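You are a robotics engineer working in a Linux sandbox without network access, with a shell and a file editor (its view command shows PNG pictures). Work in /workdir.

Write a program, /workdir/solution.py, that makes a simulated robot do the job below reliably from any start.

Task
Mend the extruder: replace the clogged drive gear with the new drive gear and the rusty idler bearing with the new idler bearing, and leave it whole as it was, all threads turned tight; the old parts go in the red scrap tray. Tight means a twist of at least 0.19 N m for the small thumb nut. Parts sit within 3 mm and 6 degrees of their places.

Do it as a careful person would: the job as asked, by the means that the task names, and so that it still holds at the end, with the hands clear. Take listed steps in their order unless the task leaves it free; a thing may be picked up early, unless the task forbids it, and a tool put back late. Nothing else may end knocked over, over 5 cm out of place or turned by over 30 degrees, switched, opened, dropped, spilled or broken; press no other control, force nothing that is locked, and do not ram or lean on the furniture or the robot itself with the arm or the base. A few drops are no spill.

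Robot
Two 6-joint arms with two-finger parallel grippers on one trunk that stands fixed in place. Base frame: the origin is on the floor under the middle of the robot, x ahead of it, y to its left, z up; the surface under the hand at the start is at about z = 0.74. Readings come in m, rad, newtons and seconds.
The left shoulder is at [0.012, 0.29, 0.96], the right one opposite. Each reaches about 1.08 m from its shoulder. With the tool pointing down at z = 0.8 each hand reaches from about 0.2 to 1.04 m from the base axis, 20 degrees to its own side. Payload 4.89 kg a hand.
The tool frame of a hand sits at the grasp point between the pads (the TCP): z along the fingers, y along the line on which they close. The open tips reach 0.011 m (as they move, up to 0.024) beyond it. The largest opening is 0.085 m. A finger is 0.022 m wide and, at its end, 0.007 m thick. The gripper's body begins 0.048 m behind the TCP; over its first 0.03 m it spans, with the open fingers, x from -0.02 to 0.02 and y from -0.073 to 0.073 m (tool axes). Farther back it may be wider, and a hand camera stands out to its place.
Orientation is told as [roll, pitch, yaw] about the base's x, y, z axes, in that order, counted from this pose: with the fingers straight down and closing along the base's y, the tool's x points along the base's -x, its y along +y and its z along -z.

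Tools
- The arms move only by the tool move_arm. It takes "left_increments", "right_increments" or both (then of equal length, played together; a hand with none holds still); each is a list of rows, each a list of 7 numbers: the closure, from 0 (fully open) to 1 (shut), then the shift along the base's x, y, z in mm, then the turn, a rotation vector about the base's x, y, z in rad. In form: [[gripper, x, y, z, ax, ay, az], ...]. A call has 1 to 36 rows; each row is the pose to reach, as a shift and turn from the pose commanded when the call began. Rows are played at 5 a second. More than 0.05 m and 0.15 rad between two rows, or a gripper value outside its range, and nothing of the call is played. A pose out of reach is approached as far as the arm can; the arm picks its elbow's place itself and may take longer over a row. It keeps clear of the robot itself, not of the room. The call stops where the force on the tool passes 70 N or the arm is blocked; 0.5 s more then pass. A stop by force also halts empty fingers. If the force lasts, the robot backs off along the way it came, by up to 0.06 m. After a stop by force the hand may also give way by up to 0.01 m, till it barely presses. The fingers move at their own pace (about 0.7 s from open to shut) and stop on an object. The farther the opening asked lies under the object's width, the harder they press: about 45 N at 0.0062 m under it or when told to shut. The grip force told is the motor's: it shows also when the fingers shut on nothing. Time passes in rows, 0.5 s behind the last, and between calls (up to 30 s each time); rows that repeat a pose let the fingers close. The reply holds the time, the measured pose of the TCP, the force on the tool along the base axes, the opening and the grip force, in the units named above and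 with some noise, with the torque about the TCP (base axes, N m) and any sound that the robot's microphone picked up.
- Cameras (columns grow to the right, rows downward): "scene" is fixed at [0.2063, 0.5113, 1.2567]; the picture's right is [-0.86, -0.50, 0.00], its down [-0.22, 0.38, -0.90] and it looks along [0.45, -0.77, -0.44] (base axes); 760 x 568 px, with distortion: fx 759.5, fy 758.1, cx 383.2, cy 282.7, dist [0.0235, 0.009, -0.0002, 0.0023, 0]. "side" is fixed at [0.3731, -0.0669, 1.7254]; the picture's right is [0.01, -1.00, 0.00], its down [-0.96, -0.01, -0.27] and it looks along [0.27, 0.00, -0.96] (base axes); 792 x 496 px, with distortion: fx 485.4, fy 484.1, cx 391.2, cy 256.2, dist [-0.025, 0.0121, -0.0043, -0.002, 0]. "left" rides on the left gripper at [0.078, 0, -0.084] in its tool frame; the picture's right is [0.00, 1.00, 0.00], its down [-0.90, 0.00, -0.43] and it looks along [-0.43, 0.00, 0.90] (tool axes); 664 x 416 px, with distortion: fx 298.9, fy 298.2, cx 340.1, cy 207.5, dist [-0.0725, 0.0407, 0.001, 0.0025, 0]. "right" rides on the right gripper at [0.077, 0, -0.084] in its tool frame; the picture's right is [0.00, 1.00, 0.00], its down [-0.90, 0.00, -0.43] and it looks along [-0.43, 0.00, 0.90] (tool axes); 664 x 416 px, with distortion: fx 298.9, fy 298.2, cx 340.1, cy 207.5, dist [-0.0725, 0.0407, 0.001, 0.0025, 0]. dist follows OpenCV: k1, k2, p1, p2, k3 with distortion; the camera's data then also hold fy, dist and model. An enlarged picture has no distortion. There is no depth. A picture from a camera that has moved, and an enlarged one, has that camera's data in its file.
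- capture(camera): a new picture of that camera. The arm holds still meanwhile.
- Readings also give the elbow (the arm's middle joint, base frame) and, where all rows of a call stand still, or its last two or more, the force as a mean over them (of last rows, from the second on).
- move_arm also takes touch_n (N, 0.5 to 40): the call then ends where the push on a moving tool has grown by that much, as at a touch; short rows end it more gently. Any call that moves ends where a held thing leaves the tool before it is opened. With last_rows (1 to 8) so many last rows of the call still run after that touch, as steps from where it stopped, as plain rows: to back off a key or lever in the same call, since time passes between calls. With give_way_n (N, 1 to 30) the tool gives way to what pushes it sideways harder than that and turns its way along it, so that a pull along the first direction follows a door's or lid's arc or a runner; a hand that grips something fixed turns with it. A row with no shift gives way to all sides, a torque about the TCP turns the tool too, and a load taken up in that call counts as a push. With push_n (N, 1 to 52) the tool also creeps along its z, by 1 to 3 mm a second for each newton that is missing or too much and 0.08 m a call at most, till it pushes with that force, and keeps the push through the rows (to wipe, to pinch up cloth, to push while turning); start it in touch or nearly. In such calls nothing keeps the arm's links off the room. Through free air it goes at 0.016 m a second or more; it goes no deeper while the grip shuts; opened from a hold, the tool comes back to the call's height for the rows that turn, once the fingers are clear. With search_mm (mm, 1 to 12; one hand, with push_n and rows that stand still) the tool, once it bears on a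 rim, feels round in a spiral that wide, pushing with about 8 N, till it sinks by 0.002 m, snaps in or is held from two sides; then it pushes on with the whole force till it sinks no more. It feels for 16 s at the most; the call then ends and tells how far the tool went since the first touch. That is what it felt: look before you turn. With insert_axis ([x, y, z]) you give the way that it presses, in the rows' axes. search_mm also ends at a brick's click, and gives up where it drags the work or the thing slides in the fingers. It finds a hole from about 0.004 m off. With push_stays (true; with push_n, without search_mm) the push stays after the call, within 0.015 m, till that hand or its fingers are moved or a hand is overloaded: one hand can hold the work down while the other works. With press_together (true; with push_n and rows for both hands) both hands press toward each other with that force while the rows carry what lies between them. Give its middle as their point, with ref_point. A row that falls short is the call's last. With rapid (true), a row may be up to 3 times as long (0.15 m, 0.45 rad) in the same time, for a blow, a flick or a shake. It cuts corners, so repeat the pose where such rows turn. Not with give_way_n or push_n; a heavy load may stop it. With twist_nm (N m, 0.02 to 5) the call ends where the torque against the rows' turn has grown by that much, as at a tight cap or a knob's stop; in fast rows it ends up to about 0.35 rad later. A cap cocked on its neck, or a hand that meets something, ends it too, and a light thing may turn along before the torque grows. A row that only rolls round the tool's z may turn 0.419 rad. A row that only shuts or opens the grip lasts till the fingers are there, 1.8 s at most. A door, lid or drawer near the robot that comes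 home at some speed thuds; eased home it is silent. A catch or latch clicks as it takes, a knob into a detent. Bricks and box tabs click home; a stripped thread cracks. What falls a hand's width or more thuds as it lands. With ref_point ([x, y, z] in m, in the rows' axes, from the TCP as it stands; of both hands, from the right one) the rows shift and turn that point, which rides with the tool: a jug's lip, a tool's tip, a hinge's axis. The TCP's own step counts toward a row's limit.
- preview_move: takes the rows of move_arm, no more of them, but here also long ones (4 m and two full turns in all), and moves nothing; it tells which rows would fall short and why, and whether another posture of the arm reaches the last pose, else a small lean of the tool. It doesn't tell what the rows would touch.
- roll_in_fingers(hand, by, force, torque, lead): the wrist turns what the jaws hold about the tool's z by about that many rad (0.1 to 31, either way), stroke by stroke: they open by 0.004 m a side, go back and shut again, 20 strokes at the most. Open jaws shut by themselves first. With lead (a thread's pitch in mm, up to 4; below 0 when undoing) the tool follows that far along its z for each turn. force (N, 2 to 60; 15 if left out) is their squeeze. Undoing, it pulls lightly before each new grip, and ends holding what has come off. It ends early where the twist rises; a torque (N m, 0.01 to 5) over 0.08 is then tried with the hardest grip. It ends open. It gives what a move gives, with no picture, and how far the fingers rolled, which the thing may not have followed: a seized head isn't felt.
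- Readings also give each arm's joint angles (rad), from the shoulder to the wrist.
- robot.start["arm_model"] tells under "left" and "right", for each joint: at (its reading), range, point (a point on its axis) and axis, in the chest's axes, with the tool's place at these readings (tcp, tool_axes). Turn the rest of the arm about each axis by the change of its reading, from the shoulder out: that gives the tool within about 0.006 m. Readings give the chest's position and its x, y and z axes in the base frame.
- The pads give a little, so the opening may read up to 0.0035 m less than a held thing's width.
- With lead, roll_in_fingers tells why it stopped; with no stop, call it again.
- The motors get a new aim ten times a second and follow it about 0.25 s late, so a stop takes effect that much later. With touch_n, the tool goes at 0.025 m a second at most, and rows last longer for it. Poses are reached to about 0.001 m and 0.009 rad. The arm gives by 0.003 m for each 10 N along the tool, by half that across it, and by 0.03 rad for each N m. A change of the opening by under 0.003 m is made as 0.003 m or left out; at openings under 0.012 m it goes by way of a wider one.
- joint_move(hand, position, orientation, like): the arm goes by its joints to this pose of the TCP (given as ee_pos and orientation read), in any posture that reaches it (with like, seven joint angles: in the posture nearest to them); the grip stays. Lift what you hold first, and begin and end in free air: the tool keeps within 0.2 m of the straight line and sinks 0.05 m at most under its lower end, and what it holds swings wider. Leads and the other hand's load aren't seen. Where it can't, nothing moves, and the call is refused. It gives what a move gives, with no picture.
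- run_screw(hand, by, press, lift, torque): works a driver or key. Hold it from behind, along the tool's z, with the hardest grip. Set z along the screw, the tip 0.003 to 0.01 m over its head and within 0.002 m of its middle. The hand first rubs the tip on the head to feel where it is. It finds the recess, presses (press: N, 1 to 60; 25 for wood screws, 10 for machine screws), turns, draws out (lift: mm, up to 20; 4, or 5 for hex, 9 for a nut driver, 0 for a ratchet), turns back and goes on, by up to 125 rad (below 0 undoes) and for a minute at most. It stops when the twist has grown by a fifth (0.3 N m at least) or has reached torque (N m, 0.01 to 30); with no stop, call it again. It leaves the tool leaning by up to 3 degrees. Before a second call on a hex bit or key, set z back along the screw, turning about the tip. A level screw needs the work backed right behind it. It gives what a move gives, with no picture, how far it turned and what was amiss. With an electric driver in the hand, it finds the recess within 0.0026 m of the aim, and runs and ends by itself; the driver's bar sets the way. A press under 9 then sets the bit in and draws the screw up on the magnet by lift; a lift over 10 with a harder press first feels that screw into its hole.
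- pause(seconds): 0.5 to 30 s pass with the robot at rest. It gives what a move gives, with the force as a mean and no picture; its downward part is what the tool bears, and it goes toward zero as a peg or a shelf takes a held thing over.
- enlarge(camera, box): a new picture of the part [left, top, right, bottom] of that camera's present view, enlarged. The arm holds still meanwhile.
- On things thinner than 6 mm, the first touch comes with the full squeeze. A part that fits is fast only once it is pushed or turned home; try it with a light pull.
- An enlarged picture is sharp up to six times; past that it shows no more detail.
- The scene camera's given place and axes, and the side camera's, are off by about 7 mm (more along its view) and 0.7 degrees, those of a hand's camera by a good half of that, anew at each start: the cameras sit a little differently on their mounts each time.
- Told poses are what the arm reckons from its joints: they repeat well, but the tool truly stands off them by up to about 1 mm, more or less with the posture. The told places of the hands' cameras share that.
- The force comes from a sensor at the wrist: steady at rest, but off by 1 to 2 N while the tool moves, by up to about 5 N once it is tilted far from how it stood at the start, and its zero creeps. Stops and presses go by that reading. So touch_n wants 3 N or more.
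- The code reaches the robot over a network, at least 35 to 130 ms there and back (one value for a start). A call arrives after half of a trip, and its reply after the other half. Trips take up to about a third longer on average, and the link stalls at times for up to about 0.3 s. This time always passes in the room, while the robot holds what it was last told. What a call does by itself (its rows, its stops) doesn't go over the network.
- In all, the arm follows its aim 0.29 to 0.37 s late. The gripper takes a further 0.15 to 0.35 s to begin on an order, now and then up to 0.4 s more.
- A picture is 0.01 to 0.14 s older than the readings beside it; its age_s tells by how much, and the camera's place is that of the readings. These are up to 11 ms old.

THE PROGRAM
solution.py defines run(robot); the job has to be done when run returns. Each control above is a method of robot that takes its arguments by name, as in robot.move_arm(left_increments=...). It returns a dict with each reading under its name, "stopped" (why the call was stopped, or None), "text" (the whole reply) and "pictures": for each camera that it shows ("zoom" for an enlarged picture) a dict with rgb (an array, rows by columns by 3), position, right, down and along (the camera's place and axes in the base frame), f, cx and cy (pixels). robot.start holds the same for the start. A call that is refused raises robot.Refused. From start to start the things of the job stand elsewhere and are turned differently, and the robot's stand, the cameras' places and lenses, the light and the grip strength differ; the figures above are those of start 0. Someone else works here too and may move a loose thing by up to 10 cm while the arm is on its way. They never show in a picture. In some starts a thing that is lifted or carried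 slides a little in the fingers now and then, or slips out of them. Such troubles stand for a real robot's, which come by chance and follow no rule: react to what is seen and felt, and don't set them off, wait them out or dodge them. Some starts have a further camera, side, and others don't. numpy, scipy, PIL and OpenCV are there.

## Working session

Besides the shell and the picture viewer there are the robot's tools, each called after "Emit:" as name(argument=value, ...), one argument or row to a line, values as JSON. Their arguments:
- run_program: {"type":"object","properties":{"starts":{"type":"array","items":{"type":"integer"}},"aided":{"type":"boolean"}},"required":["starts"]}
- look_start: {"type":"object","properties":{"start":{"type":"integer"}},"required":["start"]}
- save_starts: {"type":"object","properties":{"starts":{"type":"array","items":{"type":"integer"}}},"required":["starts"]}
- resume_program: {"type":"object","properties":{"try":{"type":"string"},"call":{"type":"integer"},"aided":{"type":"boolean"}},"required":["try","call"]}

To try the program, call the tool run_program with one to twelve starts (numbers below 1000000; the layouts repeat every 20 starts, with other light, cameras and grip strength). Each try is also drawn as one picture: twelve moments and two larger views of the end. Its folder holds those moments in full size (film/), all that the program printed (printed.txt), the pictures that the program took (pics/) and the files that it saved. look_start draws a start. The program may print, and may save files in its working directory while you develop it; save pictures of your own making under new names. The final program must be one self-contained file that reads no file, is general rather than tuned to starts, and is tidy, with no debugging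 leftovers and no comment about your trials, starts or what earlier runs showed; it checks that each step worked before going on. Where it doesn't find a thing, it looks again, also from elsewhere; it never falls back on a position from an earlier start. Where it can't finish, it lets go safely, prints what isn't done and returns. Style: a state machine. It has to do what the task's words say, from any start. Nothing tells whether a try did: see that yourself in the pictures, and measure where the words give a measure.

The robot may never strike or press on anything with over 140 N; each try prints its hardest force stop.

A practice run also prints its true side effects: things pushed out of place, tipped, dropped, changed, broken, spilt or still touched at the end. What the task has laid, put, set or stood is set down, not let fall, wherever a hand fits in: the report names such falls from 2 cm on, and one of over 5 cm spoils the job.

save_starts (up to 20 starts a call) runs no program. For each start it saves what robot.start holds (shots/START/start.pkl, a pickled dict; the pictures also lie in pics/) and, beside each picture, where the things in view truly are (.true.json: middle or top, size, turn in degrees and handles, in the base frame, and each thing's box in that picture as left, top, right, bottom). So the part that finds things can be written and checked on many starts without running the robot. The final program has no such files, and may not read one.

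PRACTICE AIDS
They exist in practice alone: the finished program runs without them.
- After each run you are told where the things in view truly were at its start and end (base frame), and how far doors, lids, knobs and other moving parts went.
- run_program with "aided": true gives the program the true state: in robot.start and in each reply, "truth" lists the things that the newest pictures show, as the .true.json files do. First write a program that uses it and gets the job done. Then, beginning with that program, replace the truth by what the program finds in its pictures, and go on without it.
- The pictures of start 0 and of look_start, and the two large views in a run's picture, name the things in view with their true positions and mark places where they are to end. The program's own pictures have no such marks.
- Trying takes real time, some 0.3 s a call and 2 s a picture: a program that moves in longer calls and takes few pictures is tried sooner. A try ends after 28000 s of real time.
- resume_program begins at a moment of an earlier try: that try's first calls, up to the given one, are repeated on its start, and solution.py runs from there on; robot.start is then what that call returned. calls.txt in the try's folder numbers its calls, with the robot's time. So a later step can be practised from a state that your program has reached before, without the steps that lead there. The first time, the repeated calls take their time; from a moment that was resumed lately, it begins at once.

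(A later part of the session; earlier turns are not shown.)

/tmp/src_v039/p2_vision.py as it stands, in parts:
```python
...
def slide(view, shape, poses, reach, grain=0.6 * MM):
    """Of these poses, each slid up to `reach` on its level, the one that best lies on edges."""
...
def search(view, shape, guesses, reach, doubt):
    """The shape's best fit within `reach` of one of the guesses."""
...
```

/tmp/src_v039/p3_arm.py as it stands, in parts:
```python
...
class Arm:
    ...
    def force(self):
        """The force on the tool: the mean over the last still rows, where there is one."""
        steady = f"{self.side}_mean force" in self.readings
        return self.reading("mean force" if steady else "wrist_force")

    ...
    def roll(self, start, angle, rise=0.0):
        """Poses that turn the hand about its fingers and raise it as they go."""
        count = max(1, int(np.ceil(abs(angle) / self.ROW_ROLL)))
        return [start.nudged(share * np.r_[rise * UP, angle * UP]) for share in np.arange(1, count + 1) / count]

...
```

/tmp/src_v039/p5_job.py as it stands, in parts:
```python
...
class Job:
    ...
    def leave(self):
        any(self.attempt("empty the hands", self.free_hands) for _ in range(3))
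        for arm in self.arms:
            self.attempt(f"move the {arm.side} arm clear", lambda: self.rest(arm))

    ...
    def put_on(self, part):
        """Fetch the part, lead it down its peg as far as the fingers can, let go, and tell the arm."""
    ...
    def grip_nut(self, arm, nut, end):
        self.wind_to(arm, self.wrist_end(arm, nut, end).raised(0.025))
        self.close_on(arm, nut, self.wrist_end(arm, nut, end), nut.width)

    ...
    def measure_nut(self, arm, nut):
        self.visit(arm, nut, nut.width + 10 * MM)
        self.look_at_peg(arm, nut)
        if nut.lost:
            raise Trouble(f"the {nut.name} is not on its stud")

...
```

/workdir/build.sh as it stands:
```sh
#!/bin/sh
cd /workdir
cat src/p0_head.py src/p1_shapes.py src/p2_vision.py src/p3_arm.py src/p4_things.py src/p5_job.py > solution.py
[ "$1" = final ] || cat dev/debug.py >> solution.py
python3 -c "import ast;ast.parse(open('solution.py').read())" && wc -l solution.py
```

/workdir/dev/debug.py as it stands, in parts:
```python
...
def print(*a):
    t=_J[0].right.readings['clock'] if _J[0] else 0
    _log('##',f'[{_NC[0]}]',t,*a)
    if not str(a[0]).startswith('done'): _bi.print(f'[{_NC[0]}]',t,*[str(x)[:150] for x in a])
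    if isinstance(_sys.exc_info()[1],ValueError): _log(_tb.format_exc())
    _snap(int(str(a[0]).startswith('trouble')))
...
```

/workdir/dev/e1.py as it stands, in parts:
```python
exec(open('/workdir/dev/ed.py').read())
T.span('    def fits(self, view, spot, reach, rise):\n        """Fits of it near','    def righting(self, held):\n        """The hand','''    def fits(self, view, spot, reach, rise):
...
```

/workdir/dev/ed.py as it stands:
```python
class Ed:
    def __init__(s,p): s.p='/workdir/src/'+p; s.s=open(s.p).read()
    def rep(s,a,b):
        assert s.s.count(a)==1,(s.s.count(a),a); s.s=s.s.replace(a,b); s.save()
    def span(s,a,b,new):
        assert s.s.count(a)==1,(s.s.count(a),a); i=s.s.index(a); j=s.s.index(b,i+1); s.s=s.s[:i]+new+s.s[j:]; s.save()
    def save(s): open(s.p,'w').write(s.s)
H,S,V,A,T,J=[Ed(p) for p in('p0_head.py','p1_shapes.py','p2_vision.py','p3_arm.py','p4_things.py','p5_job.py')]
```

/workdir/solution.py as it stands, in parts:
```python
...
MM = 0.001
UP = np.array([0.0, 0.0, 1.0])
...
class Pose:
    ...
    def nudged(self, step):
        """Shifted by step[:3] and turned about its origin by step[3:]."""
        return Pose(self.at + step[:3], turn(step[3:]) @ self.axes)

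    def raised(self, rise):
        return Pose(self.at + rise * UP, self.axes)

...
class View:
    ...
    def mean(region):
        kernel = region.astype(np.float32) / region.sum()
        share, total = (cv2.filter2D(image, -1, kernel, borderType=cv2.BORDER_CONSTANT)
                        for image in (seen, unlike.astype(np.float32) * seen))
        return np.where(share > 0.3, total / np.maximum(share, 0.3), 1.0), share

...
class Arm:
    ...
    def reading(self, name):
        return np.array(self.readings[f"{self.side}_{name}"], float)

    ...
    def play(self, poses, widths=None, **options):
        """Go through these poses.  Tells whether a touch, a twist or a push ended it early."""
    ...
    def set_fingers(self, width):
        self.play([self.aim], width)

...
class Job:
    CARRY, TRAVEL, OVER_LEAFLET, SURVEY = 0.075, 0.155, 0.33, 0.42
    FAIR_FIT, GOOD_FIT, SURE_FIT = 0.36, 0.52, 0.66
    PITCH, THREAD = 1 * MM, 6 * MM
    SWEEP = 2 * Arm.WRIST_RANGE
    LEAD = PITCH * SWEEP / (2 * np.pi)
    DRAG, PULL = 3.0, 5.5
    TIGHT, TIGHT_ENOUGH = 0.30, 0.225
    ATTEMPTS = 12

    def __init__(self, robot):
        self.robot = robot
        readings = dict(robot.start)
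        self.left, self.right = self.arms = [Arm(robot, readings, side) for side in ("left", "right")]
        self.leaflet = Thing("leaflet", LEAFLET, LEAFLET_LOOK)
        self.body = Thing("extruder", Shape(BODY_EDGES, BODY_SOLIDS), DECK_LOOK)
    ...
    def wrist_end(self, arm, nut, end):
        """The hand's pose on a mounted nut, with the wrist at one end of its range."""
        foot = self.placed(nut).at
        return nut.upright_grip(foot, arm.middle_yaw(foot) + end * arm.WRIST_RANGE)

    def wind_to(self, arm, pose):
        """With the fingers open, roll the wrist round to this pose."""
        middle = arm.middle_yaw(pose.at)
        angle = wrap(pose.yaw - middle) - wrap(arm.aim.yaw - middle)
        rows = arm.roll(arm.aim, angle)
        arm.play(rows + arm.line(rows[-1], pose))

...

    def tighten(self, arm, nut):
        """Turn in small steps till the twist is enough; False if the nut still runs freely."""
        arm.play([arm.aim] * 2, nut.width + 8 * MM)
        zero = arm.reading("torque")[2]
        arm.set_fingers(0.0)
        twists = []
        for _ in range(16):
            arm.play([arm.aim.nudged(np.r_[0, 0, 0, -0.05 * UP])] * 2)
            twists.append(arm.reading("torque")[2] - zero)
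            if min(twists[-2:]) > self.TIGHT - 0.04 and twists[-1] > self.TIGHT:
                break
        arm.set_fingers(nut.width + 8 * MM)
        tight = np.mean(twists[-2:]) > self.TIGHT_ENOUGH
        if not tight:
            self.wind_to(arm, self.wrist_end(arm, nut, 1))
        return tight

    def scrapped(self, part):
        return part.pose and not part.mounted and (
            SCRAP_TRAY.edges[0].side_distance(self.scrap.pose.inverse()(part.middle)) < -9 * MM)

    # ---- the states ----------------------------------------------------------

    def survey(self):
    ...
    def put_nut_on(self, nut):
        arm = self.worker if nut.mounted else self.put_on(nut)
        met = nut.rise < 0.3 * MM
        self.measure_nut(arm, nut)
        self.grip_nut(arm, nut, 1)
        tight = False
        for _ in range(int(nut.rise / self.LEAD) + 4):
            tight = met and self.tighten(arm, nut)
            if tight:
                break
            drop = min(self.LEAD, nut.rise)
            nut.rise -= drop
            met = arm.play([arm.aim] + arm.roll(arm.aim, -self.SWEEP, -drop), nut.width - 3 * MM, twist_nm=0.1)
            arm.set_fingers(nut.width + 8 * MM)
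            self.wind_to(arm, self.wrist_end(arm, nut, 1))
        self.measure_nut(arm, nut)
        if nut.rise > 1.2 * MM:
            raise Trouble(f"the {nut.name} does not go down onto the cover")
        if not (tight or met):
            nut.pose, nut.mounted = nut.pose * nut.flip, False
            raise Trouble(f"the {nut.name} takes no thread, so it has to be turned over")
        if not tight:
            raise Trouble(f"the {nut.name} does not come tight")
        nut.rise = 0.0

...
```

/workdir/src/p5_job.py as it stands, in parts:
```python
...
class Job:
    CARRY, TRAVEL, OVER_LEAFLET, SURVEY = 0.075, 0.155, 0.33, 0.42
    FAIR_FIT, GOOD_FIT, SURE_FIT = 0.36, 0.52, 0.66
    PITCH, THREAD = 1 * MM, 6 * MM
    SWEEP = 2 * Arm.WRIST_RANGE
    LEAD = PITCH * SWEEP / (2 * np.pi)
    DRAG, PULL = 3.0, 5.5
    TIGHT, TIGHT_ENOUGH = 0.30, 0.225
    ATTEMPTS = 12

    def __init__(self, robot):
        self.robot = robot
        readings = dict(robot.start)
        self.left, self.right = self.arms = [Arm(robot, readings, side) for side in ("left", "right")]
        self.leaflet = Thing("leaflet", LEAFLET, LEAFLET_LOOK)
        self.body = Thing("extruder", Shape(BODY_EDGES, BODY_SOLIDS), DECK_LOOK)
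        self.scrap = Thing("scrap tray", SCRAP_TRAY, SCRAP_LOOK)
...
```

```bash
cd /workdir; grep -n "##" runs/039_start337/log.txt | tail -5 | cut -c1-100; awk '/done: tighten the first/{f=1} /done: tighten the second/{f=0} f' runs/039_start337/log.txt | grep -E "tighten<|put_nut_on [0-9]|measure_body" | grep -v set_fingers | sed -E 's/\{[^}]*\}//; s/e \[[^]]*\] //' | cut -c1-190 | tail -42
```

```text
492:## [264] 581.2 done: fit the cover
559:## [317] 700.7 done: tighten the first thumb nut
653:## [395] 847.2 done: tighten the second thumb nut
676:## [411] 870.8 done: check that the first thumb nut is still tight
691:## [417] 875.2 done: check that the old parts are in the scrap tray
[344] 757.0 r put_nut_on 14  p [566.0, -124.2, 849.2] o [0.002, 0.002, -2.349] F [-0.2, -0.8, 0.6] Tz 0.01 w 24.8 17.1  
[346] 761.7 r wind_to<put_nut_on 14  p [566.3, -123.7, 848.7] o [0.004, -0.002, 2.953] F [-0.1, -0.4, 0.6] Tz 0.01 w 33.9 0.1  
[347] 765.6 r put_nut_on 14  p [566.3, -123.8, 848.1] o [0.0, 0.004, -2.346] F [0.0, -0.1, 0.5] Tz 0.0 w 24.8 16.4  
[349] 770.4 r wind_to<put_nut_on 14  p [565.9, -124.4, 848.6] o [0.002, 0.0, 2.953] F [-0.3, -0.5, -0.1] Tz 0.01 w 33.9 0.0  
[350] 775.4 r put_nut_on 14  p [566.0, -124.3, 847.7] o [-0.002, 0.0, -2.346] F [0.2, -1.2, 0.7] Tz -0.02 w 24.8 17.2  
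[352] 780.4 r wind_to<put_nut_on 14  p [565.7, -124.2, 847.4] o [0.003, 0.004, 2.953] F [0.3, 0.2, 0.1] Tz 0.01 w 33.9 0.0  
[353] 784.9 r put_nut_on 14  p [565.9, -124.3, 846.9] o [0.0, 0.0, -2.348] F [0.2, -0.2, 0.3] Tz 0.0 w 24.8 17.8  
[355] 789.7 r wind_to<put_nut_on 14  p [566.2, -124.0, 847.0] o [0.003, 0.002, 2.955] F [-0.6, -0.6, 0.2] Tz 0.0 w 33.9 0.0  
[356] 794.0 r put_nut_on 14  p [565.8, -124.0, 846.1] o [0.004, 0.002, -2.35] F [0.3, -1.0, -0.5] Tz 0.02 w 24.8 17.9  
[358] 798.8 r wind_to<put_nut_on 14  p [566.2, -123.8, 846.4] o [0.003, -0.002, 2.953] F [0.0, -0.9, 0.2] Tz 0.0 w 33.9 0.1  
[359] 800.9 r put_nut_on 14  p [565.8, -123.9, 846.3] o [0.003, -0.004, 2.176] F [-0.6, -1.6, 0.3] Tz -0.03 w 24.8 16.9 stopped in row 5 (right hand): the torque grew by the amount asked; th
[361] 803.6 r wind_to<put_nut_on 3  p [565.8, -123.9, 846.4] o [0.005, -0.002, 2.962] F [0.0, -0.2, 0.4] Tz 0.01 w 33.9 0.1  
[362] 804.7 r tighten<put_nut_on 2  p [565.8, -123.9, 846.4] o [0.003, -0.002, 2.96] F [0.0, -0.4, 0.3] Tz 0.01 w 33.9 0.1  
[364] 807.1 r tighten<put_nut_on 2  p [565.8, -124.1, 845.2] o [-0.004, 0.0, 2.913] F [-1.3, -1.3, 1.5] Tz 0.04 w 24.8 47.7  
[365] 808.2 r tighten<put_nut_on 2  p [565.8, -124.1, 845.2] o [-0.005, 0.0, 2.859] F [0.4, -1.2, 0.1] Tz 0.08 w 24.8 47.6  
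[366] 809.3 r tighten<put_nut_on 2  p [565.8, -124.1, 845.1] o [-0.003, 0.002, 2.815] F [-0.5, -1.0, 0.0] Tz 0.17 w 24.8 48.1  
[367] 810.4 r tighten<put_nut_on 2  p [565.8, -124.1, 845.1] o [-0.004, 0.0, 2.763] F [-0.8, -0.4, 0.4] Tz 0.11 w 24.8 48.0  
[368] 811.5 r tighten<put_nut_on 2  p [565.8, -124.1, 845.1] o [-0.004, 0.0, 2.712] F [-1.7, -1.5, 1.3] Tz 0.14 w 24.8 47.6  
[369] 813.4 r tighten<put_nut_on 2  p [565.9, -124.0, 845.2] o [-0.003, 0.0, 2.66] F [0.3, -0.6, 0.1] Tz 0.11 w 24.8 48.2  
[370] 814.5 r tighten<put_nut_on 2  p [566.1, -124.0, 845.2] o [-0.004, 0.0, 2.618] F [1.9, -0.1, -0.2] Tz 0.24 w 24.8 47.7  
[371] 815.6 r tighten<put_nut_on 2  p [566.5, -124.0, 845.4] o [-0.003, 0.002, 2.571] F [0.6, -0.7, -0.2] Tz 0.17 w 24.8 48.2  
[372] 816.7 r tighten<put_nut_on 2  p [566.6, -124.3, 845.4] o [-0.003, 0.001, 2.517] F [2.3, 0.7, 0.4] Tz 0.18 w 24.8 47.9  
[373] 817.8 r tighten<put_nut_on 2  p [566.0, -123.9, 845.4] o [-0.004, 0.004, 2.466] F [0.9, -2.0, -0.1] Tz 0.14 w 24.8 47.8  
[374] 819.0 r tighten<put_nut_on 2  p [566.2, -123.9, 845.4] o [-0.004, 0.003, 2.419] F [2.3, -0.4, -0.3] Tz 0.23 w 24.8 48.2  
[375] 820.1 r tighten<put_nut_on 2  p [566.4, -124.0, 845.4] o [-0.004, 0.003, 2.367] F [0.9, -0.6, -0.4] Tz 0.19 w 24.8 47.8  
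[376] 821.2 r tighten<put_nut_on 2  p [566.5, -124.5, 845.5] o [-0.004, 0.005, 2.316] F [2.6, -0.2, 0.3] Tz 0.23 w 24.8 47.9  
[377] 822.3 r tighten<put_nut_on 2  p [565.7, -124.0, 845.6] o [-0.003, 0.007, 2.267] F [1.8, -1.5, -0.3] Tz 0.25 w 24.8 48.0  
[378] 823.4 r tighten<put_nut_on 2  p [565.8, -123.9, 845.7] o [-0.004, 0.005, 2.217] F [0.9, -0.9, -0.8] Tz 0.18 w 24.8 48.6  
[379] 824.5 r tighten<put_nut_on 2  p [566.1, -123.9, 845.7] o [-0.005, 0.005, 2.168] F [1.3, -0.4, -0.1] Tz 0.21 w 24.8 48.0  
[381] 828.0 r wind_to<tighten<put_nut_on 3  p [565.7, -124.1, 846.0] o [0.002, 0.0, 2.962] F [0.1, -0.7, -0.1] Tz 0.0 w 33.6 0.1  
[382] 829.6 r put_nut_on 14  p [565.8, -124.3, 846.1] o [0.002, 0.0, 2.943] F [0.2, -0.2, 0.1] Tz -0.15 w 24.8 18.4 stopped in row 3 (right hand): the torque grew by the amount asked; the co
[384] 832.1 r wind_to<put_nut_on 2  p [565.8, -124.3, 846.1] o [0.002, 0.0, 2.954] F [0.0, -0.5, 0.0] Tz 0.02 w 34.3 0.1  
[385] 833.2 r tighten<put_nut_on 2  p [565.8, -124.3, 846.1] o [0.002, 0.0, 2.954] F [-0.0, -0.5, -0.1] Tz 0.01 w 34.3 0.1  
[387] 835.8 r tighten<put_nut_on 2  p [565.9, -124.3, 845.9] o [0.002, 0.0, 2.913] F [-0.1, -1.0, 0.7] Tz 0.2 w 24.8 47.3  
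[388] 836.9 r tighten<put_nut_on 2  p [565.8, -124.3, 845.8] o [0.0, 0.0, 2.862] F [-0.5, -0.4, -0.1] Tz 0.28 w 24.8 47.4  
[389] 838.0 r tighten<put_nut_on 2  p [565.8, -124.3, 845.8] o [0.0, 0.0, 2.812] F [-0.9, -0.7, 0.4] Tz 0.23 w 24.8 48.1  
[390] 839.1 r tighten<put_nut_on 2  p [565.8, -124.2, 845.8] o [0.0, 0.0, 2.766] F [0.0, -0.4, 0.8] Tz 0.32 w 24.8 48.1  
[391] 840.2 r tighten<put_nut_on 2  p [565.7, -124.1, 845.8] o [-0.002, -0.002, 2.712] F [0.0, -0.2, 0.0] Tz 0.35 w 24.8 47.5  
    fit locate<measure_body<visit BODY q 0.1 [583.01, -157.57, 740.1] rpy [0.0, 0.0, -64.6]
    fit locate<measure_body<visit BODY q 0.11 [583.92, -159.18, 740.1] rpy [0.0, 0.0, -64.4]
    fit locate<measure_body<visit BODY q 0.78 [573.98, -160.43, 740.1] rpy [0.0, 0.0, -77.5]
    fit locate<measure_body<visit BODY q 0.73 [573.95, -160.4, 740.1] rpy [0.0, 0.0, -77.5]
```

```bash
cd /workdir; awk '/done: fit the cover/{f=1} /done: tighten the first/{f=0} f' runs/039_start336/log.txt | grep -E "tighten<|put_nut_on [0-9]|##|look_at_peg" | grep -v set_fingers | sed -E 's/\{[^}]*\}//; s/e \[[^]]*\] //' | cut -c1-200 | tail -32
```

```text
[288] 614.5 r move<put_on<put_nut_on 4  p [732.7, -55.9, 864.8] o [0.004, 0.019, 0.0] F [-0.5, -0.1, -0.2] Tz 0.02 w 24.8 38.8  
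[289] 617.0 r feel<put_on<put_nut_on 9  p [733.1, -55.9, 853.0] o [0.0, 0.026, 0.0] F [0.4, 0.4, -0.2] Tz 0.03 w 24.8 39.0  
    fit look_at_peg<measure_nut<put_nut_on NUT q 0.58 [733.94, -55.5, 823.61] rpy [0.0, 0.0, -89.7]
[294] 623.1 r wind_to<grip_nut<put_nut_on 9  p [733.6, -55.9, 874.3] o [-0.002, -0.002, 2.974] F [-1.0, -0.2, -0.2] Tz 0.02 w 35.6 0.1  
[298] 631.5 r put_nut_on 14  p [735.2, -55.2, 848.3] o [-0.002, 0.009, -2.334] F [2.3, 0.1, -0.4] Tz 0.05 w 24.8 20.2  
[300] 636.2 r wind_to<put_nut_on 14  p [734.3, -55.5, 848.2] o [0.002, 0.0, 2.978] F [-0.9, -0.3, 0.0] Tz 0.0 w 34.0 0.1  
[301] 641.6 r put_nut_on 14  p [734.0, -56.3, 847.6] o [0.0, 0.002, -2.328] F [0.6, -3.4, -0.2] Tz 0.05 w 24.8 16.3  
[303] 646.1 r wind_to<put_nut_on 14  p [734.2, -55.7, 847.6] o [0.0, 0.0, 2.978] F [-0.9, -0.2, -0.1] Tz 0.03 w 34.0 0.1  
[304] 650.4 r put_nut_on 14  p [734.0, -56.2, 847.0] o [0.0, -0.003, -2.329] F [-2.1, -4.5, 0.1] Tz 0.06 w 24.8 17.2  
[306] 655.4 r wind_to<put_nut_on 14  p [734.0, -55.4, 846.6] o [0.0, -0.001, 2.976] F [-0.5, 0.1, -0.1] Tz 0.03 w 34.0 0.0  
[307] 659.7 r put_nut_on 14  p [734.0, -56.1, 845.9] o [-0.003, 0.002, -2.326] F [-1.0, -1.7, -0.1] Tz 0.04 w 24.8 17.8  
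[309] 664.8 r wind_to<put_nut_on 14  p [733.9, -55.8, 846.2] o [0.002, -0.002, 2.971] F [-0.6, -0.1, -0.5] Tz 0.03 w 34.0 0.1  
[310] 668.4 r put_nut_on 14  p [733.7, -56.4, 845.2] o [-0.001, -0.002, -2.334] F [-2.5, -4.0, 0.1] Tz 0.05 w 24.8 18.0  
[312] 673.5 r wind_to<put_nut_on 14  p [734.6, -55.2, 845.8] o [0.002, 0.0, 2.976] F [-0.6, -0.4, -0.5] Tz 0.03 w 34.0 0.0  
[313] 678.3 r put_nut_on 14  p [734.3, -56.1, 845.0] o [-0.004, 0.002, -2.328] F [0.3, -0.7, -0.5] Tz 0.02 w 24.8 17.6  
[315] 683.0 r wind_to<put_nut_on 14  p [734.4, -55.7, 845.3] o [0.0, 0.0, 2.971] F [-0.5, -0.7, -0.4] Tz 0.03 w 34.0 0.1  
[316] 688.3 r put_nut_on 14  p [733.9, -55.7, 844.9] o [0.0, 0.0, -2.327] F [-0.2, -1.9, -1.7] Tz 0.03 w 24.8 17.7  
[318] 693.6 r wind_to<put_nut_on 14  p [734.0, -55.4, 845.3] o [0.0, 0.002, 2.974] F [0.1, 0.1, -0.2] Tz 0.02 w 34.0 0.1  
[319] 695.6 r put_nut_on 14  p [733.8, -56.4, 845.2] o [0.0, 0.005, 2.349] F [-0.2, -0.1, -0.7] Tz -0.16 w 24.8 18.8 stopped in row 4 (right hand): the torque grew by the amount asked; the commanded p
[321] 698.1 r wind_to<put_nut_on 3  p [734.6, -55.9, 845.2] o [0.0, -0.005, 2.974] F [-0.5, -0.7, -0.3] Tz 0.03 w 34.0 0.1  
    fit look_at_peg<measure_nut<put_nut_on NUT q 0.94 [732.84, -54.65, 819.75] rpy [0.0, 0.0, -93.4]
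## [324] 704.1 trouble at 'tighten the first thumb nut': the first thumb nut does not come tight
    fit look_at_peg<measure_nut<put_nut_on NUT q 0.94 [732.68, -54.61, 819.96] rpy [0.0, 0.0, -93.5]
[328] 709.5 r wind_to<grip_nut<put_nut_on 9  p [732.6, -54.7, 870.5] o [0.003, 0.0, 2.975] F [0.0, -0.4, 0.0] Tz 0.04 w 34.0 0.0  
[332] 716.5 r tighten<put_nut_on 2  p [732.6, -55.2, 846.0] o [0.003, 0.0, 2.974] F [-0.6, -0.2, -0.2] Tz 0.04 w 33.6 0.0  
[334] 718.9 r tighten<put_nut_on 2  p [732.3, -55.0, 846.0] o [0.004, 0.0, 2.932] F [0.5, -1.8, -0.3] Tz 0.22 w 24.8 38.8  
[335] 720.0 r tighten<put_nut_on 2  p [732.2, -54.9, 846.0] o [0.004, 0.0, 2.887] F [-0.6, -0.1, -0.1] Tz 0.31 w 24.8 38.8  
[336] 721.0 r tighten<put_nut_on 2  p [732.6, -55.0, 846.0] o [0.007, -0.002, 2.833] F [-2.5, -3.3, 0.6] Tz 0.32 w 24.8 38.9  
[337] 722.1 r tighten<put_nut_on 2  p [732.4, -54.8, 845.9] o [0.0, -0.002, 2.784] F [-1.1, 0.4, 0.0] Tz 0.3 w 24.8 38.6  
[338] 723.1 r tighten<put_nut_on 2  p [732.5, -54.8, 845.9] o [0.0, -0.002, 2.738] F [0.4, -0.7, -0.2] Tz 0.37 w 24.8 38.9  
[339] 724.1 r tighten<put_nut_on 2  p [732.4, -54.8, 845.9] o [0.0, -0.002, 2.686] F [-0.7, -0.7, 0.7] Tz 0.34 w 24.8 38.7  
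    fit look_at_peg<measure_nut<put_nut_on NUT q 0.95 [731.79, -53.62, 819.82] rpy [0.0, 0.0, -101.3]
```

```bash
cd /workdir; cat > dev/tw2.py <<'E'
import glob,re,sys
for f in sorted(sum([glob.glob(f'/workdir/runs/{a}*/log.txt') for a in sys.argv[1:]],[])):
    y=None;seq=[];out=[];z=0;fz=[]
    for l in open(f):
        m=re.search(r'measure_body.* BODY q (\S+) \[(\S+), (\S+), .*rpy \[.*, (\S+)\]',l)
        if m and float(m[1])>0.55:
            if seq: out.append(' '.join(seq)+f' => {(float(m[4])-y+90)%180-90:.1f}'+(f' Fz{sum(fz)/len(fz):.0f}' if sum(fz)/len(fz)>2 else '')); seq=[];fz=[]
            y=float(m[4])
        if re.search(r' [rl] tighten<',l):
            t=float(re.search(r'Tz (\S+)',l)[1]); w=float(re.search(r' w (\S+)',l)[1])
            if w>28: z=t; seq+=['|']*bool(seq)
            else: seq.append(f'{(t-z)*100:.0f}'); fz.append(float(re.search(r'F \[[^,]*,[^,]*, ([^\]]*)\]',l)[1]))
    print(f.split('/')[-2][-3:],' ;  '.join(out))
E
python3 dev/tw2.py 034 038 039
```

```text
309 35 => 0.5 ;  9 16 19 23 30 28 32 => -0.1 ;  37 => 0.0
310 23 28 36 => -0.9 ;  4 12 16 20 23 29 36 => 0.2 ;  33 => 0.0
311 21 27 32 => 0.0 ;  8 12 14 18 13 20 25 36 35 => -0.4 ;  35 => 0.0
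312 9 6 21 22 30 29 30 26 38 30 34 => -0.1 ;  10 15 17 24 32 33 => -0.6 ;  38 => 0.0
313 1 3 1 2 1 5 11 16 25 31 34 => -0.3 ;  22 34 30 32 => -0.6 ;  33 => 0.3 Fz4
314 29 35 => -0.3 ;  6 8 10 10 23 20 26 38 36 => 0.1 ;  35 => 0.0
315 34 => 0.1 ;  10 9 12 20 26 32 40 => -0.6 ;  25 33 36 => -1.1
316 26 25 23 30 24 28 34 => 0.2 ;  14 23 26 26 25 26 31 28 40 => -0.3 ;  40 => 0.1
317 35 => -0.8 ;  -4 12 18 22 27 31 => -0.2 ;  39 => -0.1
318 33 => -0.6 ;  5 21 22 35 35 => 0.4 ;  33 => -0.3
319 -3 3 -3 12 8 15 21 22 32 32 => -0.3 ;  11 11 11 16 28 28 38 => 0.0 ;  35 => -0.2
320 30 31 => 0.2 ;  6 9 9 14 25 33 41 => -0.3 ;  29 31 => 0.2
321 30 32 => 0.3 ;  6 1 10 7 24 27 23 28 34 => -0.7 ;  30 => -0.1
322 21 21 26 29 36 => -1.1 ;  24 23 27 32 => 0.6 ;  34 => -0.3
323 21 32 29 37 => 0.1 ;  11 14 21 23 29 35 => -0.4 ;  36 => -0.1
324 17 12 26 25 32 34 => 0.0 ;  11 20 15 26 29 34 => -0.4 ;  28 24 22 33 32 => 0.0
325 24 24 25 26 29 32 => -2.9 ;  1 12 16 22 28 31 => 0.3 ;  23 35 38 => -0.6
326 35 => 0.0 ;  11 17 23 22 33 41 => -0.2 ;  38 => 0.0
327 34 => -0.6 ;  4 6 5 12 18 24 26 23 31 32 => 0.3 ;  30 29 28 25 32 34 => -0.3
328 39 => 0.3 ;  6 3 6 8 6 21 28 31 => 0.0 ;  29 38 => 0.0
329 39 => -0.4 ;  11 16 24 28 29 35 => -0.3 ;  31 => 0.0
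330 26 35 25 33 34 => -0.9 ;  5 4 1 11 20 24 14 29 37 => -0.9 ;  28 26 23 27 32 => -1.1
331 27 34 => -0.1 ;  7 13 14 16 27 23 28 22 27 33 => -3.9 ;  34 => -1.0
332 38 => 0.3 ;  7 -3 19 26 27 36 => -0.7 ;  34 => -0.3
333 13 18 18 24 29 29 23 37 32 => -0.3 ;  22 25 25 35 33 => -0.6 Fz3 ;  39 => -0.2
334 34 => 0.0 ;  27 26 32 41 => -0.5 ;  35 => 0.0
335 35 => -0.4 ;  9 17 18 10 26 38 34 => -0.7 ;  35 => -0.4
336 18 27 28 26 33 30 => -1.2 ;  5 2 10 20 21 27 28 31 => 0.0
337 26 37 33 => -0.9 ;  3 7 16 10 13 10 23 16 17 13 22 18 22 24 17 20 | 19 27 22 31 34 => -14.9 ;  26 33 31 => 0.0
338 18 34 29 31 => 0.0 ;  26 26 32 35 => -1.2 Fz2 ;  26 24 29 35 => -1.5 Fz2
339 34 => -0.2 ;  7 11 9 14 16 32 37 => -0.4 ;  34 => 0.3 Fz3
340 6 10 18 28 32 => 0.0 ;  5 4 12 18 18 18 32 36 => 0.1 ;  26 31 31 => 0.1
341 4 4 18 22 24 28 26 30 30 34 => -0.3 ;  13 29 27 36 => -0.3 ;  39 => -0.2
342 5 2 10 19 27 28 26 35 34 => -0.6 ;  16 21 26 23 37 30 39 => 0.5 ;  44 => -0.1
343 7 15 21 26 29 32 => -0.2 ;  5 11 -6 14 19 21 30 41 => 0.0 ;  35 => -0.1
344 37 => 0.2 ;  12 11 23 22 24 25 28 37 => -1.0 ;  42 => -0.3
```

```bash
cd /workdir; for s in 335:196 336:200 339:205; do r=${s%:*}; c=${s#*:}; echo "== $r"; grep -E "^\[($((c-4))|$((c-3))|$((c-2))|$((c-1))|$c)\]" runs/039_start$r/log.txt | sed -E 's/\{[^}]*\}//; s/e \[[^]]*\] //' | cut -c1-220; awk '/done: scrap the clogged/{f=1} /trouble/{f=0} f' runs/039_start$r/log.txt | grep -c "draw_off<scrap_part 16"; done; echo; awk '/done: find the extruder/{f=1} /done: calibrate the left/{f=0} f' runs/039_start339/log.txt | grep -E "fit calibrate|pic|##" | cut -c1-130; grep -B12 "done: find the extruder" runs/039_start339/log.txt | cut -c1-130
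```

```text
== 335
[192] 459.9 r draw_off<scrap_part 3  p [603.2, -133.3, 837.6] o [0.0, 0.005, 1.442] F [0.1, -0.6, -0.6] Tz -0.01 w 22.0 43.4  
[193] 461.3 r draw_off<scrap_part 3  p [603.2, -133.2, 838.8] o [0.0, 0.005, 1.442] F [-0.0, -0.5, -0.7] Tz -0.01 w 22.0 42.4  
[194] 462.7 r draw_off<scrap_part 3  p [603.2, -133.2, 839.8] o [0.0, 0.005, 1.442] F [0.0, -0.5, -0.6] Tz -0.02 w 22.0 43.8  
[195] 463.7 r feel<draw_off<scrap_part 1  p [603.2, -133.2, 841.9] o [0.0, 0.005, 1.442] F [-0.2, -0.5, -0.8] Tz -0.01 w 22.0 42.9  
[196] 467.5 r move<travel<go 17  p [766.2, -274.9, 895.1] o [0.003, 0.006, -0.005] F [0.2, -0.7, -0.2] Tz -0.01 w 0.0 34.2 stopped in row 17 (right hand): the held thing left the tool; the commanded pose is now the measu
20
== 336
[196] pic #29 enlarge [146, 10, 542, 259]
[197] 443.4 r move<travel<go 6  p [728.3, -219.4, 813.4] o [0.002, -0.002, -0.002] F [-0.4, -0.3, -0.2] Tz 0.03 w 22.0 38.3  
[198] pic #30 enlarge [279, 244, 397, 318]
[199] 444.6 r move<set_down<scrap_part 2  p [729.9, -220.5, 788.4] o [0.002, -0.002, -0.002] F [-0.4, -0.4, 0.0] Tz 0.03 w 21.1 0.0  
[200] 445.2 r feel<set_down<scrap_part 17  p [729.9, -220.5, 786.5] o [0.002, -0.002, -0.002] F [-0.4, 0.0, 0.1] Tz 0.03 w 0.0 31.7 stopped in row 1 (right hand): the held thing left the tool; the commanded pose is now t
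19
== 339
[201] 462.1 r draw_off<scrap_part 3  p [662.3, -41.2, 839.1] o [0.002, -0.002, -1.081] F [-0.4, 1.0, -0.9] Tz -0.03 w 22.1 39.6  
[202] 463.4 r draw_off<scrap_part 3  p [662.0, -41.3, 841.1] o [0.002, -0.002, -1.081] F [-0.0, 0.9, -0.7] Tz -0.03 w 22.1 39.9  
[203] 467.0 r move<travel<go 14  p [660.8, -225.4, 894.0] o [-0.002, -0.002, 0.003] F [-0.4, 0.7, -0.5] Tz -0.02 w 22.1 39.8  
[204] pic #41 enlarge [174, 17, 535, 243]
[205] 468.9 r move<travel<go 6  p [651.4, -204.0, 813.3] o [0.0, -0.002, 0.002] F [-0.0, 1.1, -0.6] Tz -0.01 w 0.0 31.9 stopped in row 6 (right hand): the held thing left the tool; the commanded pose is now the measured 
14

## [15] 16.7 done: find the extruder
[18] pic #6 enlarge [252, 64, 478, 206]
    fit calibrate BODY q 0.94 [654.69, -22.16, 740.7] rpy [-0.5, -0.2, 117.5]
[20] pic #7 enlarge [152, 26, 519, 256]
    fit calibrate BODY q 0.84 [651.72, -26.89, 740.12] rpy [0.1, 0.2, 117.4]
[22] pic #8 enlarge [127, 33, 452, 237]
    fit calibrate BODY q 0.92 [654.19, -23.21, 739.64] rpy [-0.5, -0.2, 117.4]
[24] pic #9 enlarge [155, 25, 519, 253]
    fit calibrate BODY q 0.57 [656.2, -26.58, 733.63] rpy [0.1, 0.1, 117.5]
## [24] 38.6 trouble at 'calibrate the left camera': the views of the extruder do not agree
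[26] pic #10 enlarge [250, 63, 477, 205]
    fit calibrate BODY q 0.95 [654.74, -22.35, 740.67] rpy [-0.6, -0.2, 117.4]
[28] pic #11 enlarge [152, 27, 518, 257]
    fit calibrate BODY q 0.83 [651.49, -26.73, 740.07] rpy [0.1, 0.2, 117.4]
[30] pic #12 enlarge [126, 33, 451, 237]
    fit calibrate BODY q 0.94 [654.43, -22.97, 739.75] rpy [-0.6, -0.2, 117.5]
[32] pic #13 enlarge [154, 26, 518, 254]
    fit calibrate BODY q 0.96 [656.58, -26.21, 740.18] rpy [-0.2, 0.5, 117.5]
[10] pic #2 capture None
## [10] 12.6 done: look over the table
[11] 14.0 r move<travel<go 3  p [570.0, -40.4, 1159.9] e [0.0, -0.4, -0.1] o [0.003, -0.049, 0.004] F [-0.2, 0.1, 0.1] Tz 0.01 w 8
[12] pic #3 capture None
    fit locate<locate_flat<sightings LEAFLET q 0.93 [800.05, 52.06, 744.1] rpy [0.0, -60.0, -8.3]
    fit locate<locate_flat<sightings LEAFLET q 0.92 [800.11, 52.03, 744.0] rpy [-0.0, -60.0, -8.3]
## [12] 14.0 done: find the leaflet, whose drawings look like the parts
[13] 16.7 r move<travel<go 3  p [570.7, -39.7, 1159.9] e [0.7, 0.3, -0.1] o [0.003, -0.049, -0.005] F [-0.1, 0.4, 0.1] Tz 0.01 w 8
[14] pic #4 capture None
[15] pic #5 enlarge [271, 100, 427, 197]
    fit locate<surest<locate_body BODY q 0.82 [648.73, -19.84, 741.08] rpy [0.0, 0.0, 117.0]
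    fit locate<surest<locate_body BODY q 0.72 [648.82, -19.72, 740.73] rpy [0.0, 0.0, 117.1]
## [15] 16.7 done: find the extruder
```

```bash
cd /workdir; cat > /tmp/e.py <<'E'
exec(open('/workdir/dev/ed.py').read())
J.span('    def tighten(self','    def scrapped(self','''    def tighten(self, arm, nut):
        """Turn in small steps till the twist is enough; False if the nut still runs freely.

        The hand bears down meanwhile, so that the extruder does not turn along.
        """
        arm.play([arm.aim.raised(2 * MM)] * 3, nut.width + 8 * MM)
        zero = arm.reading("torque")[2]
        arm.set_fingers(0.0)
        arm.play([arm.aim.raised(-self.BEAR * arm.GIVE)] * 2)
        twists = []
        for _ in range(16):
            arm.play([arm.aim.nudged(np.r_[0, 0, 0, -0.05 * UP])] * 2)
            twists.append(arm.reading("torque")[2] - zero)
            if min(twists[-2:]) > self.TIGHT - 0.04 and twists[-1] > self.TIGHT:
                break
        arm.play([arm.aim.raised(self.BEAR * arm.GIVE)] * 2)
        arm.set_fingers(nut.width + 8 * MM)
        tight = np.mean(twists[-2:]) > self.TIGHT_ENOUGH
        if not tight:
            self.wind_to(arm, self.wrist_end(arm, nut, 1))
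        return tight

''')
J.rep('    DRAG, PULL = 3.0, 5.5\n','    DRAG, PULL, BEAR = 3.0, 5.5, 10.0\n')
J.rep('for _ in range(int(nut.rise / self.LEAD) + 4):','for _ in range(int(self.THREAD / self.LEAD) + 5):')
E
python3 /tmp/e.py; cat dev/rs.py; cat > /tmp/s1.py <<'E'
E
python3 dev/rs.py 039_start337 317 /tmp/s1.py; tail -c 300 solution.py | cut -c1-200
```

```text
# rs.py RUN [CALL [script.py]] : list snapshots, or build solution.py for resume_program
import sys,glob,pickle,zlib,base64,os
d=glob.glob(f'/workdir/runs/{sys.argv[1]}*')[0]; sn=pickle.load(open(d+'/snaps.pkl','rb'))
if len(sys.argv)<3:
    os.system(f'grep "^##" {d}/log.txt | cut -c1-170')
else:
    os.system('/workdir/build.sh')
    with open('/workdir/solution.py','a') as f:
        f.write(f'_RESUME={base64.b64encode(zlib.compress(sn[int(sys.argv[2])]))!r}\n')
        if len(sys.argv)>3: f.write(open(sys.argv[3]).read())
    print(os.path.basename(d),sys.argv[2])
1894 solution.py
039_start337 317
Nu4oiG8o9HJFd982HFkTuknzmicdy45FdJPi35xqJYk/z+t2bs6GIzv1Dy5ZLFjR09vrhl+SePqp+Q3Efj+EPL/xBf6NDGlrbWtfTbTn3L/PKQHovnzBgS31MVW7v7rnrX9KgM7ON0W5lV9v1ErLL2k7DKbfp8ElbZ52O5Sr8T+n0SFrmtFrlv5dPLv3WrOXRC8Yjyss
```

Emit:
resume_program(
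  try="039_start337",
  call=317,
)

```text
start 337: the program ran to its end; ended at 853 s after 79 calls; force stops 0; side effects: none; picture: runs/040_start337/film.png
truly, at the start (base frame, m): extruder body middle [0.583, -0.157, 0.787], turned -61.0 degrees; new drive gear middle [0.768, -0.19, 0.747], turned 74.0 degrees; new idler bearing middle [0.724, -0.025, 0.745], turned 142.0 degrees; extruder cover middle [0.583, -0.157, 0.807], turned -61.0 degrees; small thumb nut middle [0.565, -0.124, 0.826], turned -61.0 degrees; small thumb nut middle [0.601, -0.189, 0.826], turned -61.0 degrees; clogged drive gear middle [0.578, -0.147, 0.801], turned -61.0 degrees; rusty idler bearing middle [0.588, -0.166, 0.801], turned -61.0 degrees; red scrap tray top [0.702, -0.359, 0.744], turned -94.0 degrees; scrap tray middle [0.702, -0.359, 0.752], turned -94.0 degrees; extruder spares tray middle [0.693, 0.164, 0.744], turned -82.0 degrees
truly, at the end (base frame, m): extruder body middle [0.581, -0.157, 0.787], turned -63.0 degrees; new drive gear middle [0.576, -0.147, 0.801], turned 8.0 degrees; new idler bearing middle [0.587, -0.167, 0.801], turned 79.0 degrees; extruder cover middle [0.581, -0.158, 0.807], turned -62.0 degrees; small thumb nut middle [0.564, -0.124, 0.826], turned -113.0 degrees; small thumb nut middle [0.598, -0.19, 0.826], turned 151.0 degrees; clogged drive gear middle [0.701, -0.382, 0.751], turned 0.0 degrees; rusty idler bearing middle [0.704, -0.338, 0.749], turned 0.0 degrees; red scrap tray top [0.702, -0.359, 0.744], turned -94.0 degrees; scrap tray middle [0.702, -0.359, 0.752], turned -94.0 degrees
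real 994 cpu 5 pics 16
```

```bash
cd /workdir; grep -E "tighten<" runs/040_start337/log.txt | sed -E 's/\{[^}]*\}//; s/e \[[^]]*\] //' | cut -c1-170; python3 dev/tw2.py 040
```

```text
[364] 808.5 r tighten<put_nut_on 3  p [565.4, -123.9, 847.7] o [0.002, -0.002, 2.95] F [-0.4, -1.1, -0.2] Tz 0.0 w 33.3 0.0  
[365] 810.0 r set_fingers<tighten<put_nut_on 1  p [565.4, -123.7, 847.7] o [0.002, -0.002, 2.95] F [-0.4, -0.7, -0.0] Tz -0.09 w 24.8 47.0  
[366] 811.1 r tighten<put_nut_on 2  p [565.4, -123.7, 847.7] o [0.002, -0.002, 2.95] F [-1.2, -1.1, 6.0] Tz 0.05 w 24.8 48.2  
[367] 812.3 r tighten<put_nut_on 2  p [565.4, -123.8, 847.7] o [0.0, 0.0, 2.915] F [-1.4, -1.0, 6.1] Tz 0.3 w 24.8 48.0  
[368] 813.4 r tighten<put_nut_on 2  p [565.4, -123.8, 847.7] o [0.002, 0.0, 2.864] F [-2.0, -0.7, 6.6] Tz 0.34 w 24.8 47.6  
[369] 814.5 r tighten<put_nut_on 2  p [565.4, -123.8, 847.6] o [0.0, 0.0, 2.862] F [-0.6, 0.0, 0.7] Tz 0.2 w 24.8 47.9  
[370] 815.8 r set_fingers<tighten<put_nut_on 1  p [565.4, -123.8, 847.7] o [0.002, 0.0, 2.854] F [-0.6, -0.3, -0.1] Tz 0.02 w 33.6 0.0  
[381] 833.5 r tighten<put_nut_on 3  p [598.8, -189.2, 848.0] o [-0.001, 0.002, 2.826] F [0.2, -0.3, -0.6] Tz 0.0 w 33.6 0.1  
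[382] 834.8 r set_fingers<tighten<put_nut_on 1  p [598.7, -189.2, 848.1] o [-0.001, 0.002, 2.826] F [0.3, -0.1, -0.0] Tz 0.17 w 24.8 47.8  
[383] 835.9 r tighten<put_nut_on 2  p [598.7, -189.2, 848.0] o [-0.001, 0.003, 2.826] F [-0.8, -0.5, 5.7] Tz 0.08 w 24.8 48.1  
[384] 837.0 r tighten<put_nut_on 2  p [599.0, -189.2, 847.9] o [-0.001, 0.005, 2.787] F [-1.8, -1.6, 7.3] Tz 0.37 w 24.8 47.9  
[385] 838.1 r tighten<put_nut_on 2  p [598.9, -189.3, 847.9] o [-0.002, 0.003, 2.784] F [0.1, -0.5, -0.3] Tz 0.28 w 24.8 48.0  
[386] 839.4 r set_fingers<tighten<put_nut_on 1  p [598.9, -189.3, 847.9] o [-0.002, 0.003, 2.773] F [-0.2, -0.6, -0.5] Tz 0.0 w 33.6 0.2  
337 5 30 34 20 => 0.3 Fz5 ;  8 37 28 => -0.1 Fz4
```

```bash
cd /workdir; cat > /tmp/s1.py <<'E'
def _steps(j,arm,nut,rounds,limit):
    arm.play([arm.aim.raised(2*MM)]*3,nut.width+8*MM); zero=arm.reading('torque')[2]; arm.set_fingers(0.0)
    for k in range(rounds):
        press=k%2
        if press: arm.play([arm.aim.raised(-4.5*MM)]*2)
        t=[]
        for _ in range(5):
            arm.play([arm.aim.nudged(np.r_[0,0,0,-0.02*UP])]*2); t.append(arm.reading('torque')[2]-zero)
        _bi.print('Fz',round(arm.force[2],1),'twists',np.round(t,2),'mean',round(np.mean(t),2))
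        if press: arm.play([arm.aim.raised(4.5*MM)]*2)
        if np.mean(t)>limit: break
    arm.set_fingers(nut.width+8*MM)
def _script(j):
    nut=j.nuts[1]; arm=j.put_on(nut); j.measure_nut(arm,nut); j.grip_nut(arm,nut,1)
    for n in range(12):
        drop=min(j.LEAD,nut.rise); nut.rise-=drop
        met=arm.play([arm.aim]+arm.roll(arm.aim,-j.SWEEP,-drop),nut.width-3*MM,twist_nm=0.1)
        arm.set_fingers(nut.width+8*MM); j.wind_to(arm,j.wrist_end(arm,nut,1))
        if n==3: _bi.print('loose'); _steps(j,arm,nut,4,9); j.wind_to(arm,j.wrist_end(arm,nut,1))
        if met: break
    _bi.print('seated'); _steps(j,arm,nut,12,0.55); j.measure_nut(arm,nut); j.leave()
E
python3 dev/rs.py 039_start337 317 /tmp/s1.py
```

```text
1894 solution.py
039_start337 317
```

Emit:
resume_program(
  try="039_start337",
  call=317,
)

```text
start 337: the program ran to its end; ended at 930 s after 151 calls; force stops 0; side effects: none; picture: runs/041_start337/film.png
truly, at the start (base frame, m): extruder body middle [0.583, -0.157, 0.787], turned -61.0 degrees; new drive gear middle [0.768, -0.19, 0.747], turned 74.0 degrees; new idler bearing middle [0.724, -0.025, 0.745], turned 142.0 degrees; extruder cover middle [0.583, -0.157, 0.807], turned -61.0 degrees; small thumb nut middle [0.565, -0.124, 0.826], turned -61.0 degrees; small thumb nut middle [0.601, -0.189, 0.826], turned -61.0 degrees; clogged drive gear middle [0.578, -0.147, 0.801], turned -61.0 degrees; rusty idler bearing middle [0.588, -0.166, 0.801], turned -61.0 degrees; red scrap tray top [0.702, -0.359, 0.744], turned -94.0 degrees; scrap tray middle [0.702, -0.359, 0.752], turned -94.0 degrees; extruder spares tray middle [0.693, 0.164, 0.744], turned -82.0 degrees
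truly, at the end (base frame, m): extruder body middle [0.564, -0.161, 0.787], turned -89.0 degrees; new drive gear middle [0.564, -0.15, 0.801], turned -19.0 degrees; new idler bearing middle [0.565, -0.172, 0.801], turned 53.0 degrees; extruder cover middle [0.564, -0.161, 0.807], turned -89.0 degrees; small thumb nut middle [0.564, -0.124, 0.826], turned -144.0 degrees; small thumb nut middle [0.565, -0.198, 0.826], turned 125.0 degrees; clogged drive gear middle [0.701, -0.382, 0.751], turned 0.0 degrees; rusty idler bearing middle [0.704, -0.338, 0.749], turned 0.0 degrees; red scrap tray top [0.702, -0.359, 0.744], turned -94.0 degrees; scrap tray middle [0.702, -0.359, 0.752], turned -94.0 degrees; extruder spares tray middle [0.693, 0.164, 0.744], turned -82.0 degrees; leaflet middle [0.962, -0.131, 0.873], turned -94.0 degrees
loose
Fz -0.2 twists [0.04 0.02 0.05 0.04 0.05] mean 0.04
Fz 9.6 twists [0.04 0.05 0.06 0.03 0.04] mean 0.04
Fz -0.6 twists [0.05 0.04 0.05 0.03 0.03] mean 0.04
Fz 9.7 twists [0.05 0.04 0.03 0.03 0.05] mean 0.04
seated
Fz 0.6 twists [0.21 0.23 0.2  0.17 0.18] mean 0.2
Fz 8.3 twists [0.33 0.33 0.32 0.36 0.31] mean 0.33
Fz -0.8 twists [0.25 0.23 0.19 0.27 0.24] mean 0.24
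Fz 8.4 twists [0.27 0.35 0.33 0.31 0.25] mean 0.3
Fz -2.0 twists [0.14 0.17 0.   0.06 0.23] mean 0.12
Fz 2.4 twists [0.19 0.19 0.27 0.29 0.32] mean 0.25
Fz -6.4 twists [0.14 0.17 0.18 0.1  0.08] mean 0.13
Fz 1.4 twists [0.21 0.34 0.24 0.35 0.31] mean 0.29
Fz -6.6 twists [0.14 0.22 0.24 0.14 0.18] mean 0.18
Fz 1.5 twists [0.35 0.3  0.34 0.31 0.36] mean 0.33
Fz -4.0 twists [0.09 0.13 0.21 0.18 0.19] mean 0.16
Fz 1.8 twists [0.34 0.4  0.4  0.35 0.33] mean 0.36
tion.py", line 1916, in _script
    _bi.print('seated'); _steps(j,arm,nut,12,0.55); j.measure_nut(arm,nut); j.leave()
                                                    ~~~~~~~~~~~~~^^^^^^^^^
  File "solution.py", line 1806, in measure_nut
    self.visit(arm, nut, nut.width + 10 * MM)
    ~~~~~~~~~~^^^^^^^^^^^^^^^^^^^^^^^^^^^^^^^
  File "solution.py", line 1155, in visit
    self.measure_body(arm)
    ~~~~~~~~~~~~~~~~~^^^^^
  File "solution.py", line 1335, in measure_body
    self.confirm(self.body, fit)
    ~~~~~~~~~~~~^^^^^^^^^^^^^^^^
  File "solution.py", line 1326, in confirm
    raise Trouble(f"the {thing.name} is not where it was")
<run_path>.Trouble: the extruder is not where it was

real 446 cpu 3 pics 7
```

```bash
cd /workdir; cat > /tmp/e.py <<'E'
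exec(open('/workdir/dev/ed.py').read())
J.span('    def tighten(self','    def scrapped(self','''    def tighten(self, arm, nut):
        """Turn in small steps till the twist is enough; False if the nut still runs freely.

        The hand bears down meanwhile, so that the extruder does not turn along.  It grips
        high enough that the finger tips stay off the cover even if they slide.
        """
        arm.play([arm.aim.raised(2.5 * MM)] * 3, nut.width + 8 * MM)
        zero = arm.reading("torque")[2]
        arm.set_fingers(0.0)
        arm.play([arm.aim.raised(-3.5 * MM)] * 2)
        twists = []
        for _ in range(12):
            arm.play([arm.aim.nudged(np.r_[0, 0, 0, -0.05 * UP])] * 2)
            twists.append(arm.reading("torque")[2] - zero)
            if min(twists[-2:]) > self.TIGHT - 0.04 and twists[-1] > self.TIGHT:
                break
        arm.play([arm.aim, arm.aim.raised(MM)], nut.width + 8 * MM)
        tight = np.mean(twists[-2:]) > self.TIGHT_ENOUGH
        if not tight:
            self.wind_to(arm, self.wrist_end(arm, nut, 1))
        return tight

''')
J.rep('    DRAG, PULL, BEAR = 3.0, 5.5, 10.0\n','    DRAG, PULL = 3.0, 5.5\n')
J.rep('    TIGHT, TIGHT_ENOUGH = 0.30, 0.225\n','    TIGHT, TIGHT_ENOUGH = 0.30, 0.24\n')
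E
python3 /tmp/e.py; ./build.sh; python3 dev/names.py | grep -v "unused local"; for f in runs/03[489]*/log.txt; do grep -E " tighten<" $f | grep -oE "w 2[45]\.[0-9] [0-9.]+" | tail -1 | cut -d' ' -f3; done | sort -n | tr '\n' ' '
sed -i 's/if w>28: z=t; seq+=\[.|.\]\*bool(seq)/if w>28: z=t; seq+=["|"]*bool(seq)/' dev/tw2.py
```

```text
1894 solution.py
unused globals set()
unused attrs {'PITCH'}
unknown attrs {'x', '_replace', 'y', 'corner', 'high', 'half_x', 'low', 'half_y'}
long []
35.7 35.8 36.2 36.6 36.8 37.1 37.8 38.0 38.8 38.8 38.9 39.9 40.0 40.2 40.4 40.6 41.0 41.9 42.0 42.2 43.0 43.0 43.3 43.5 43.6 44.0 44.0 44.1 44.4 44.5 44.8 45.1 47.6 48.0 48.8 49.6 
```

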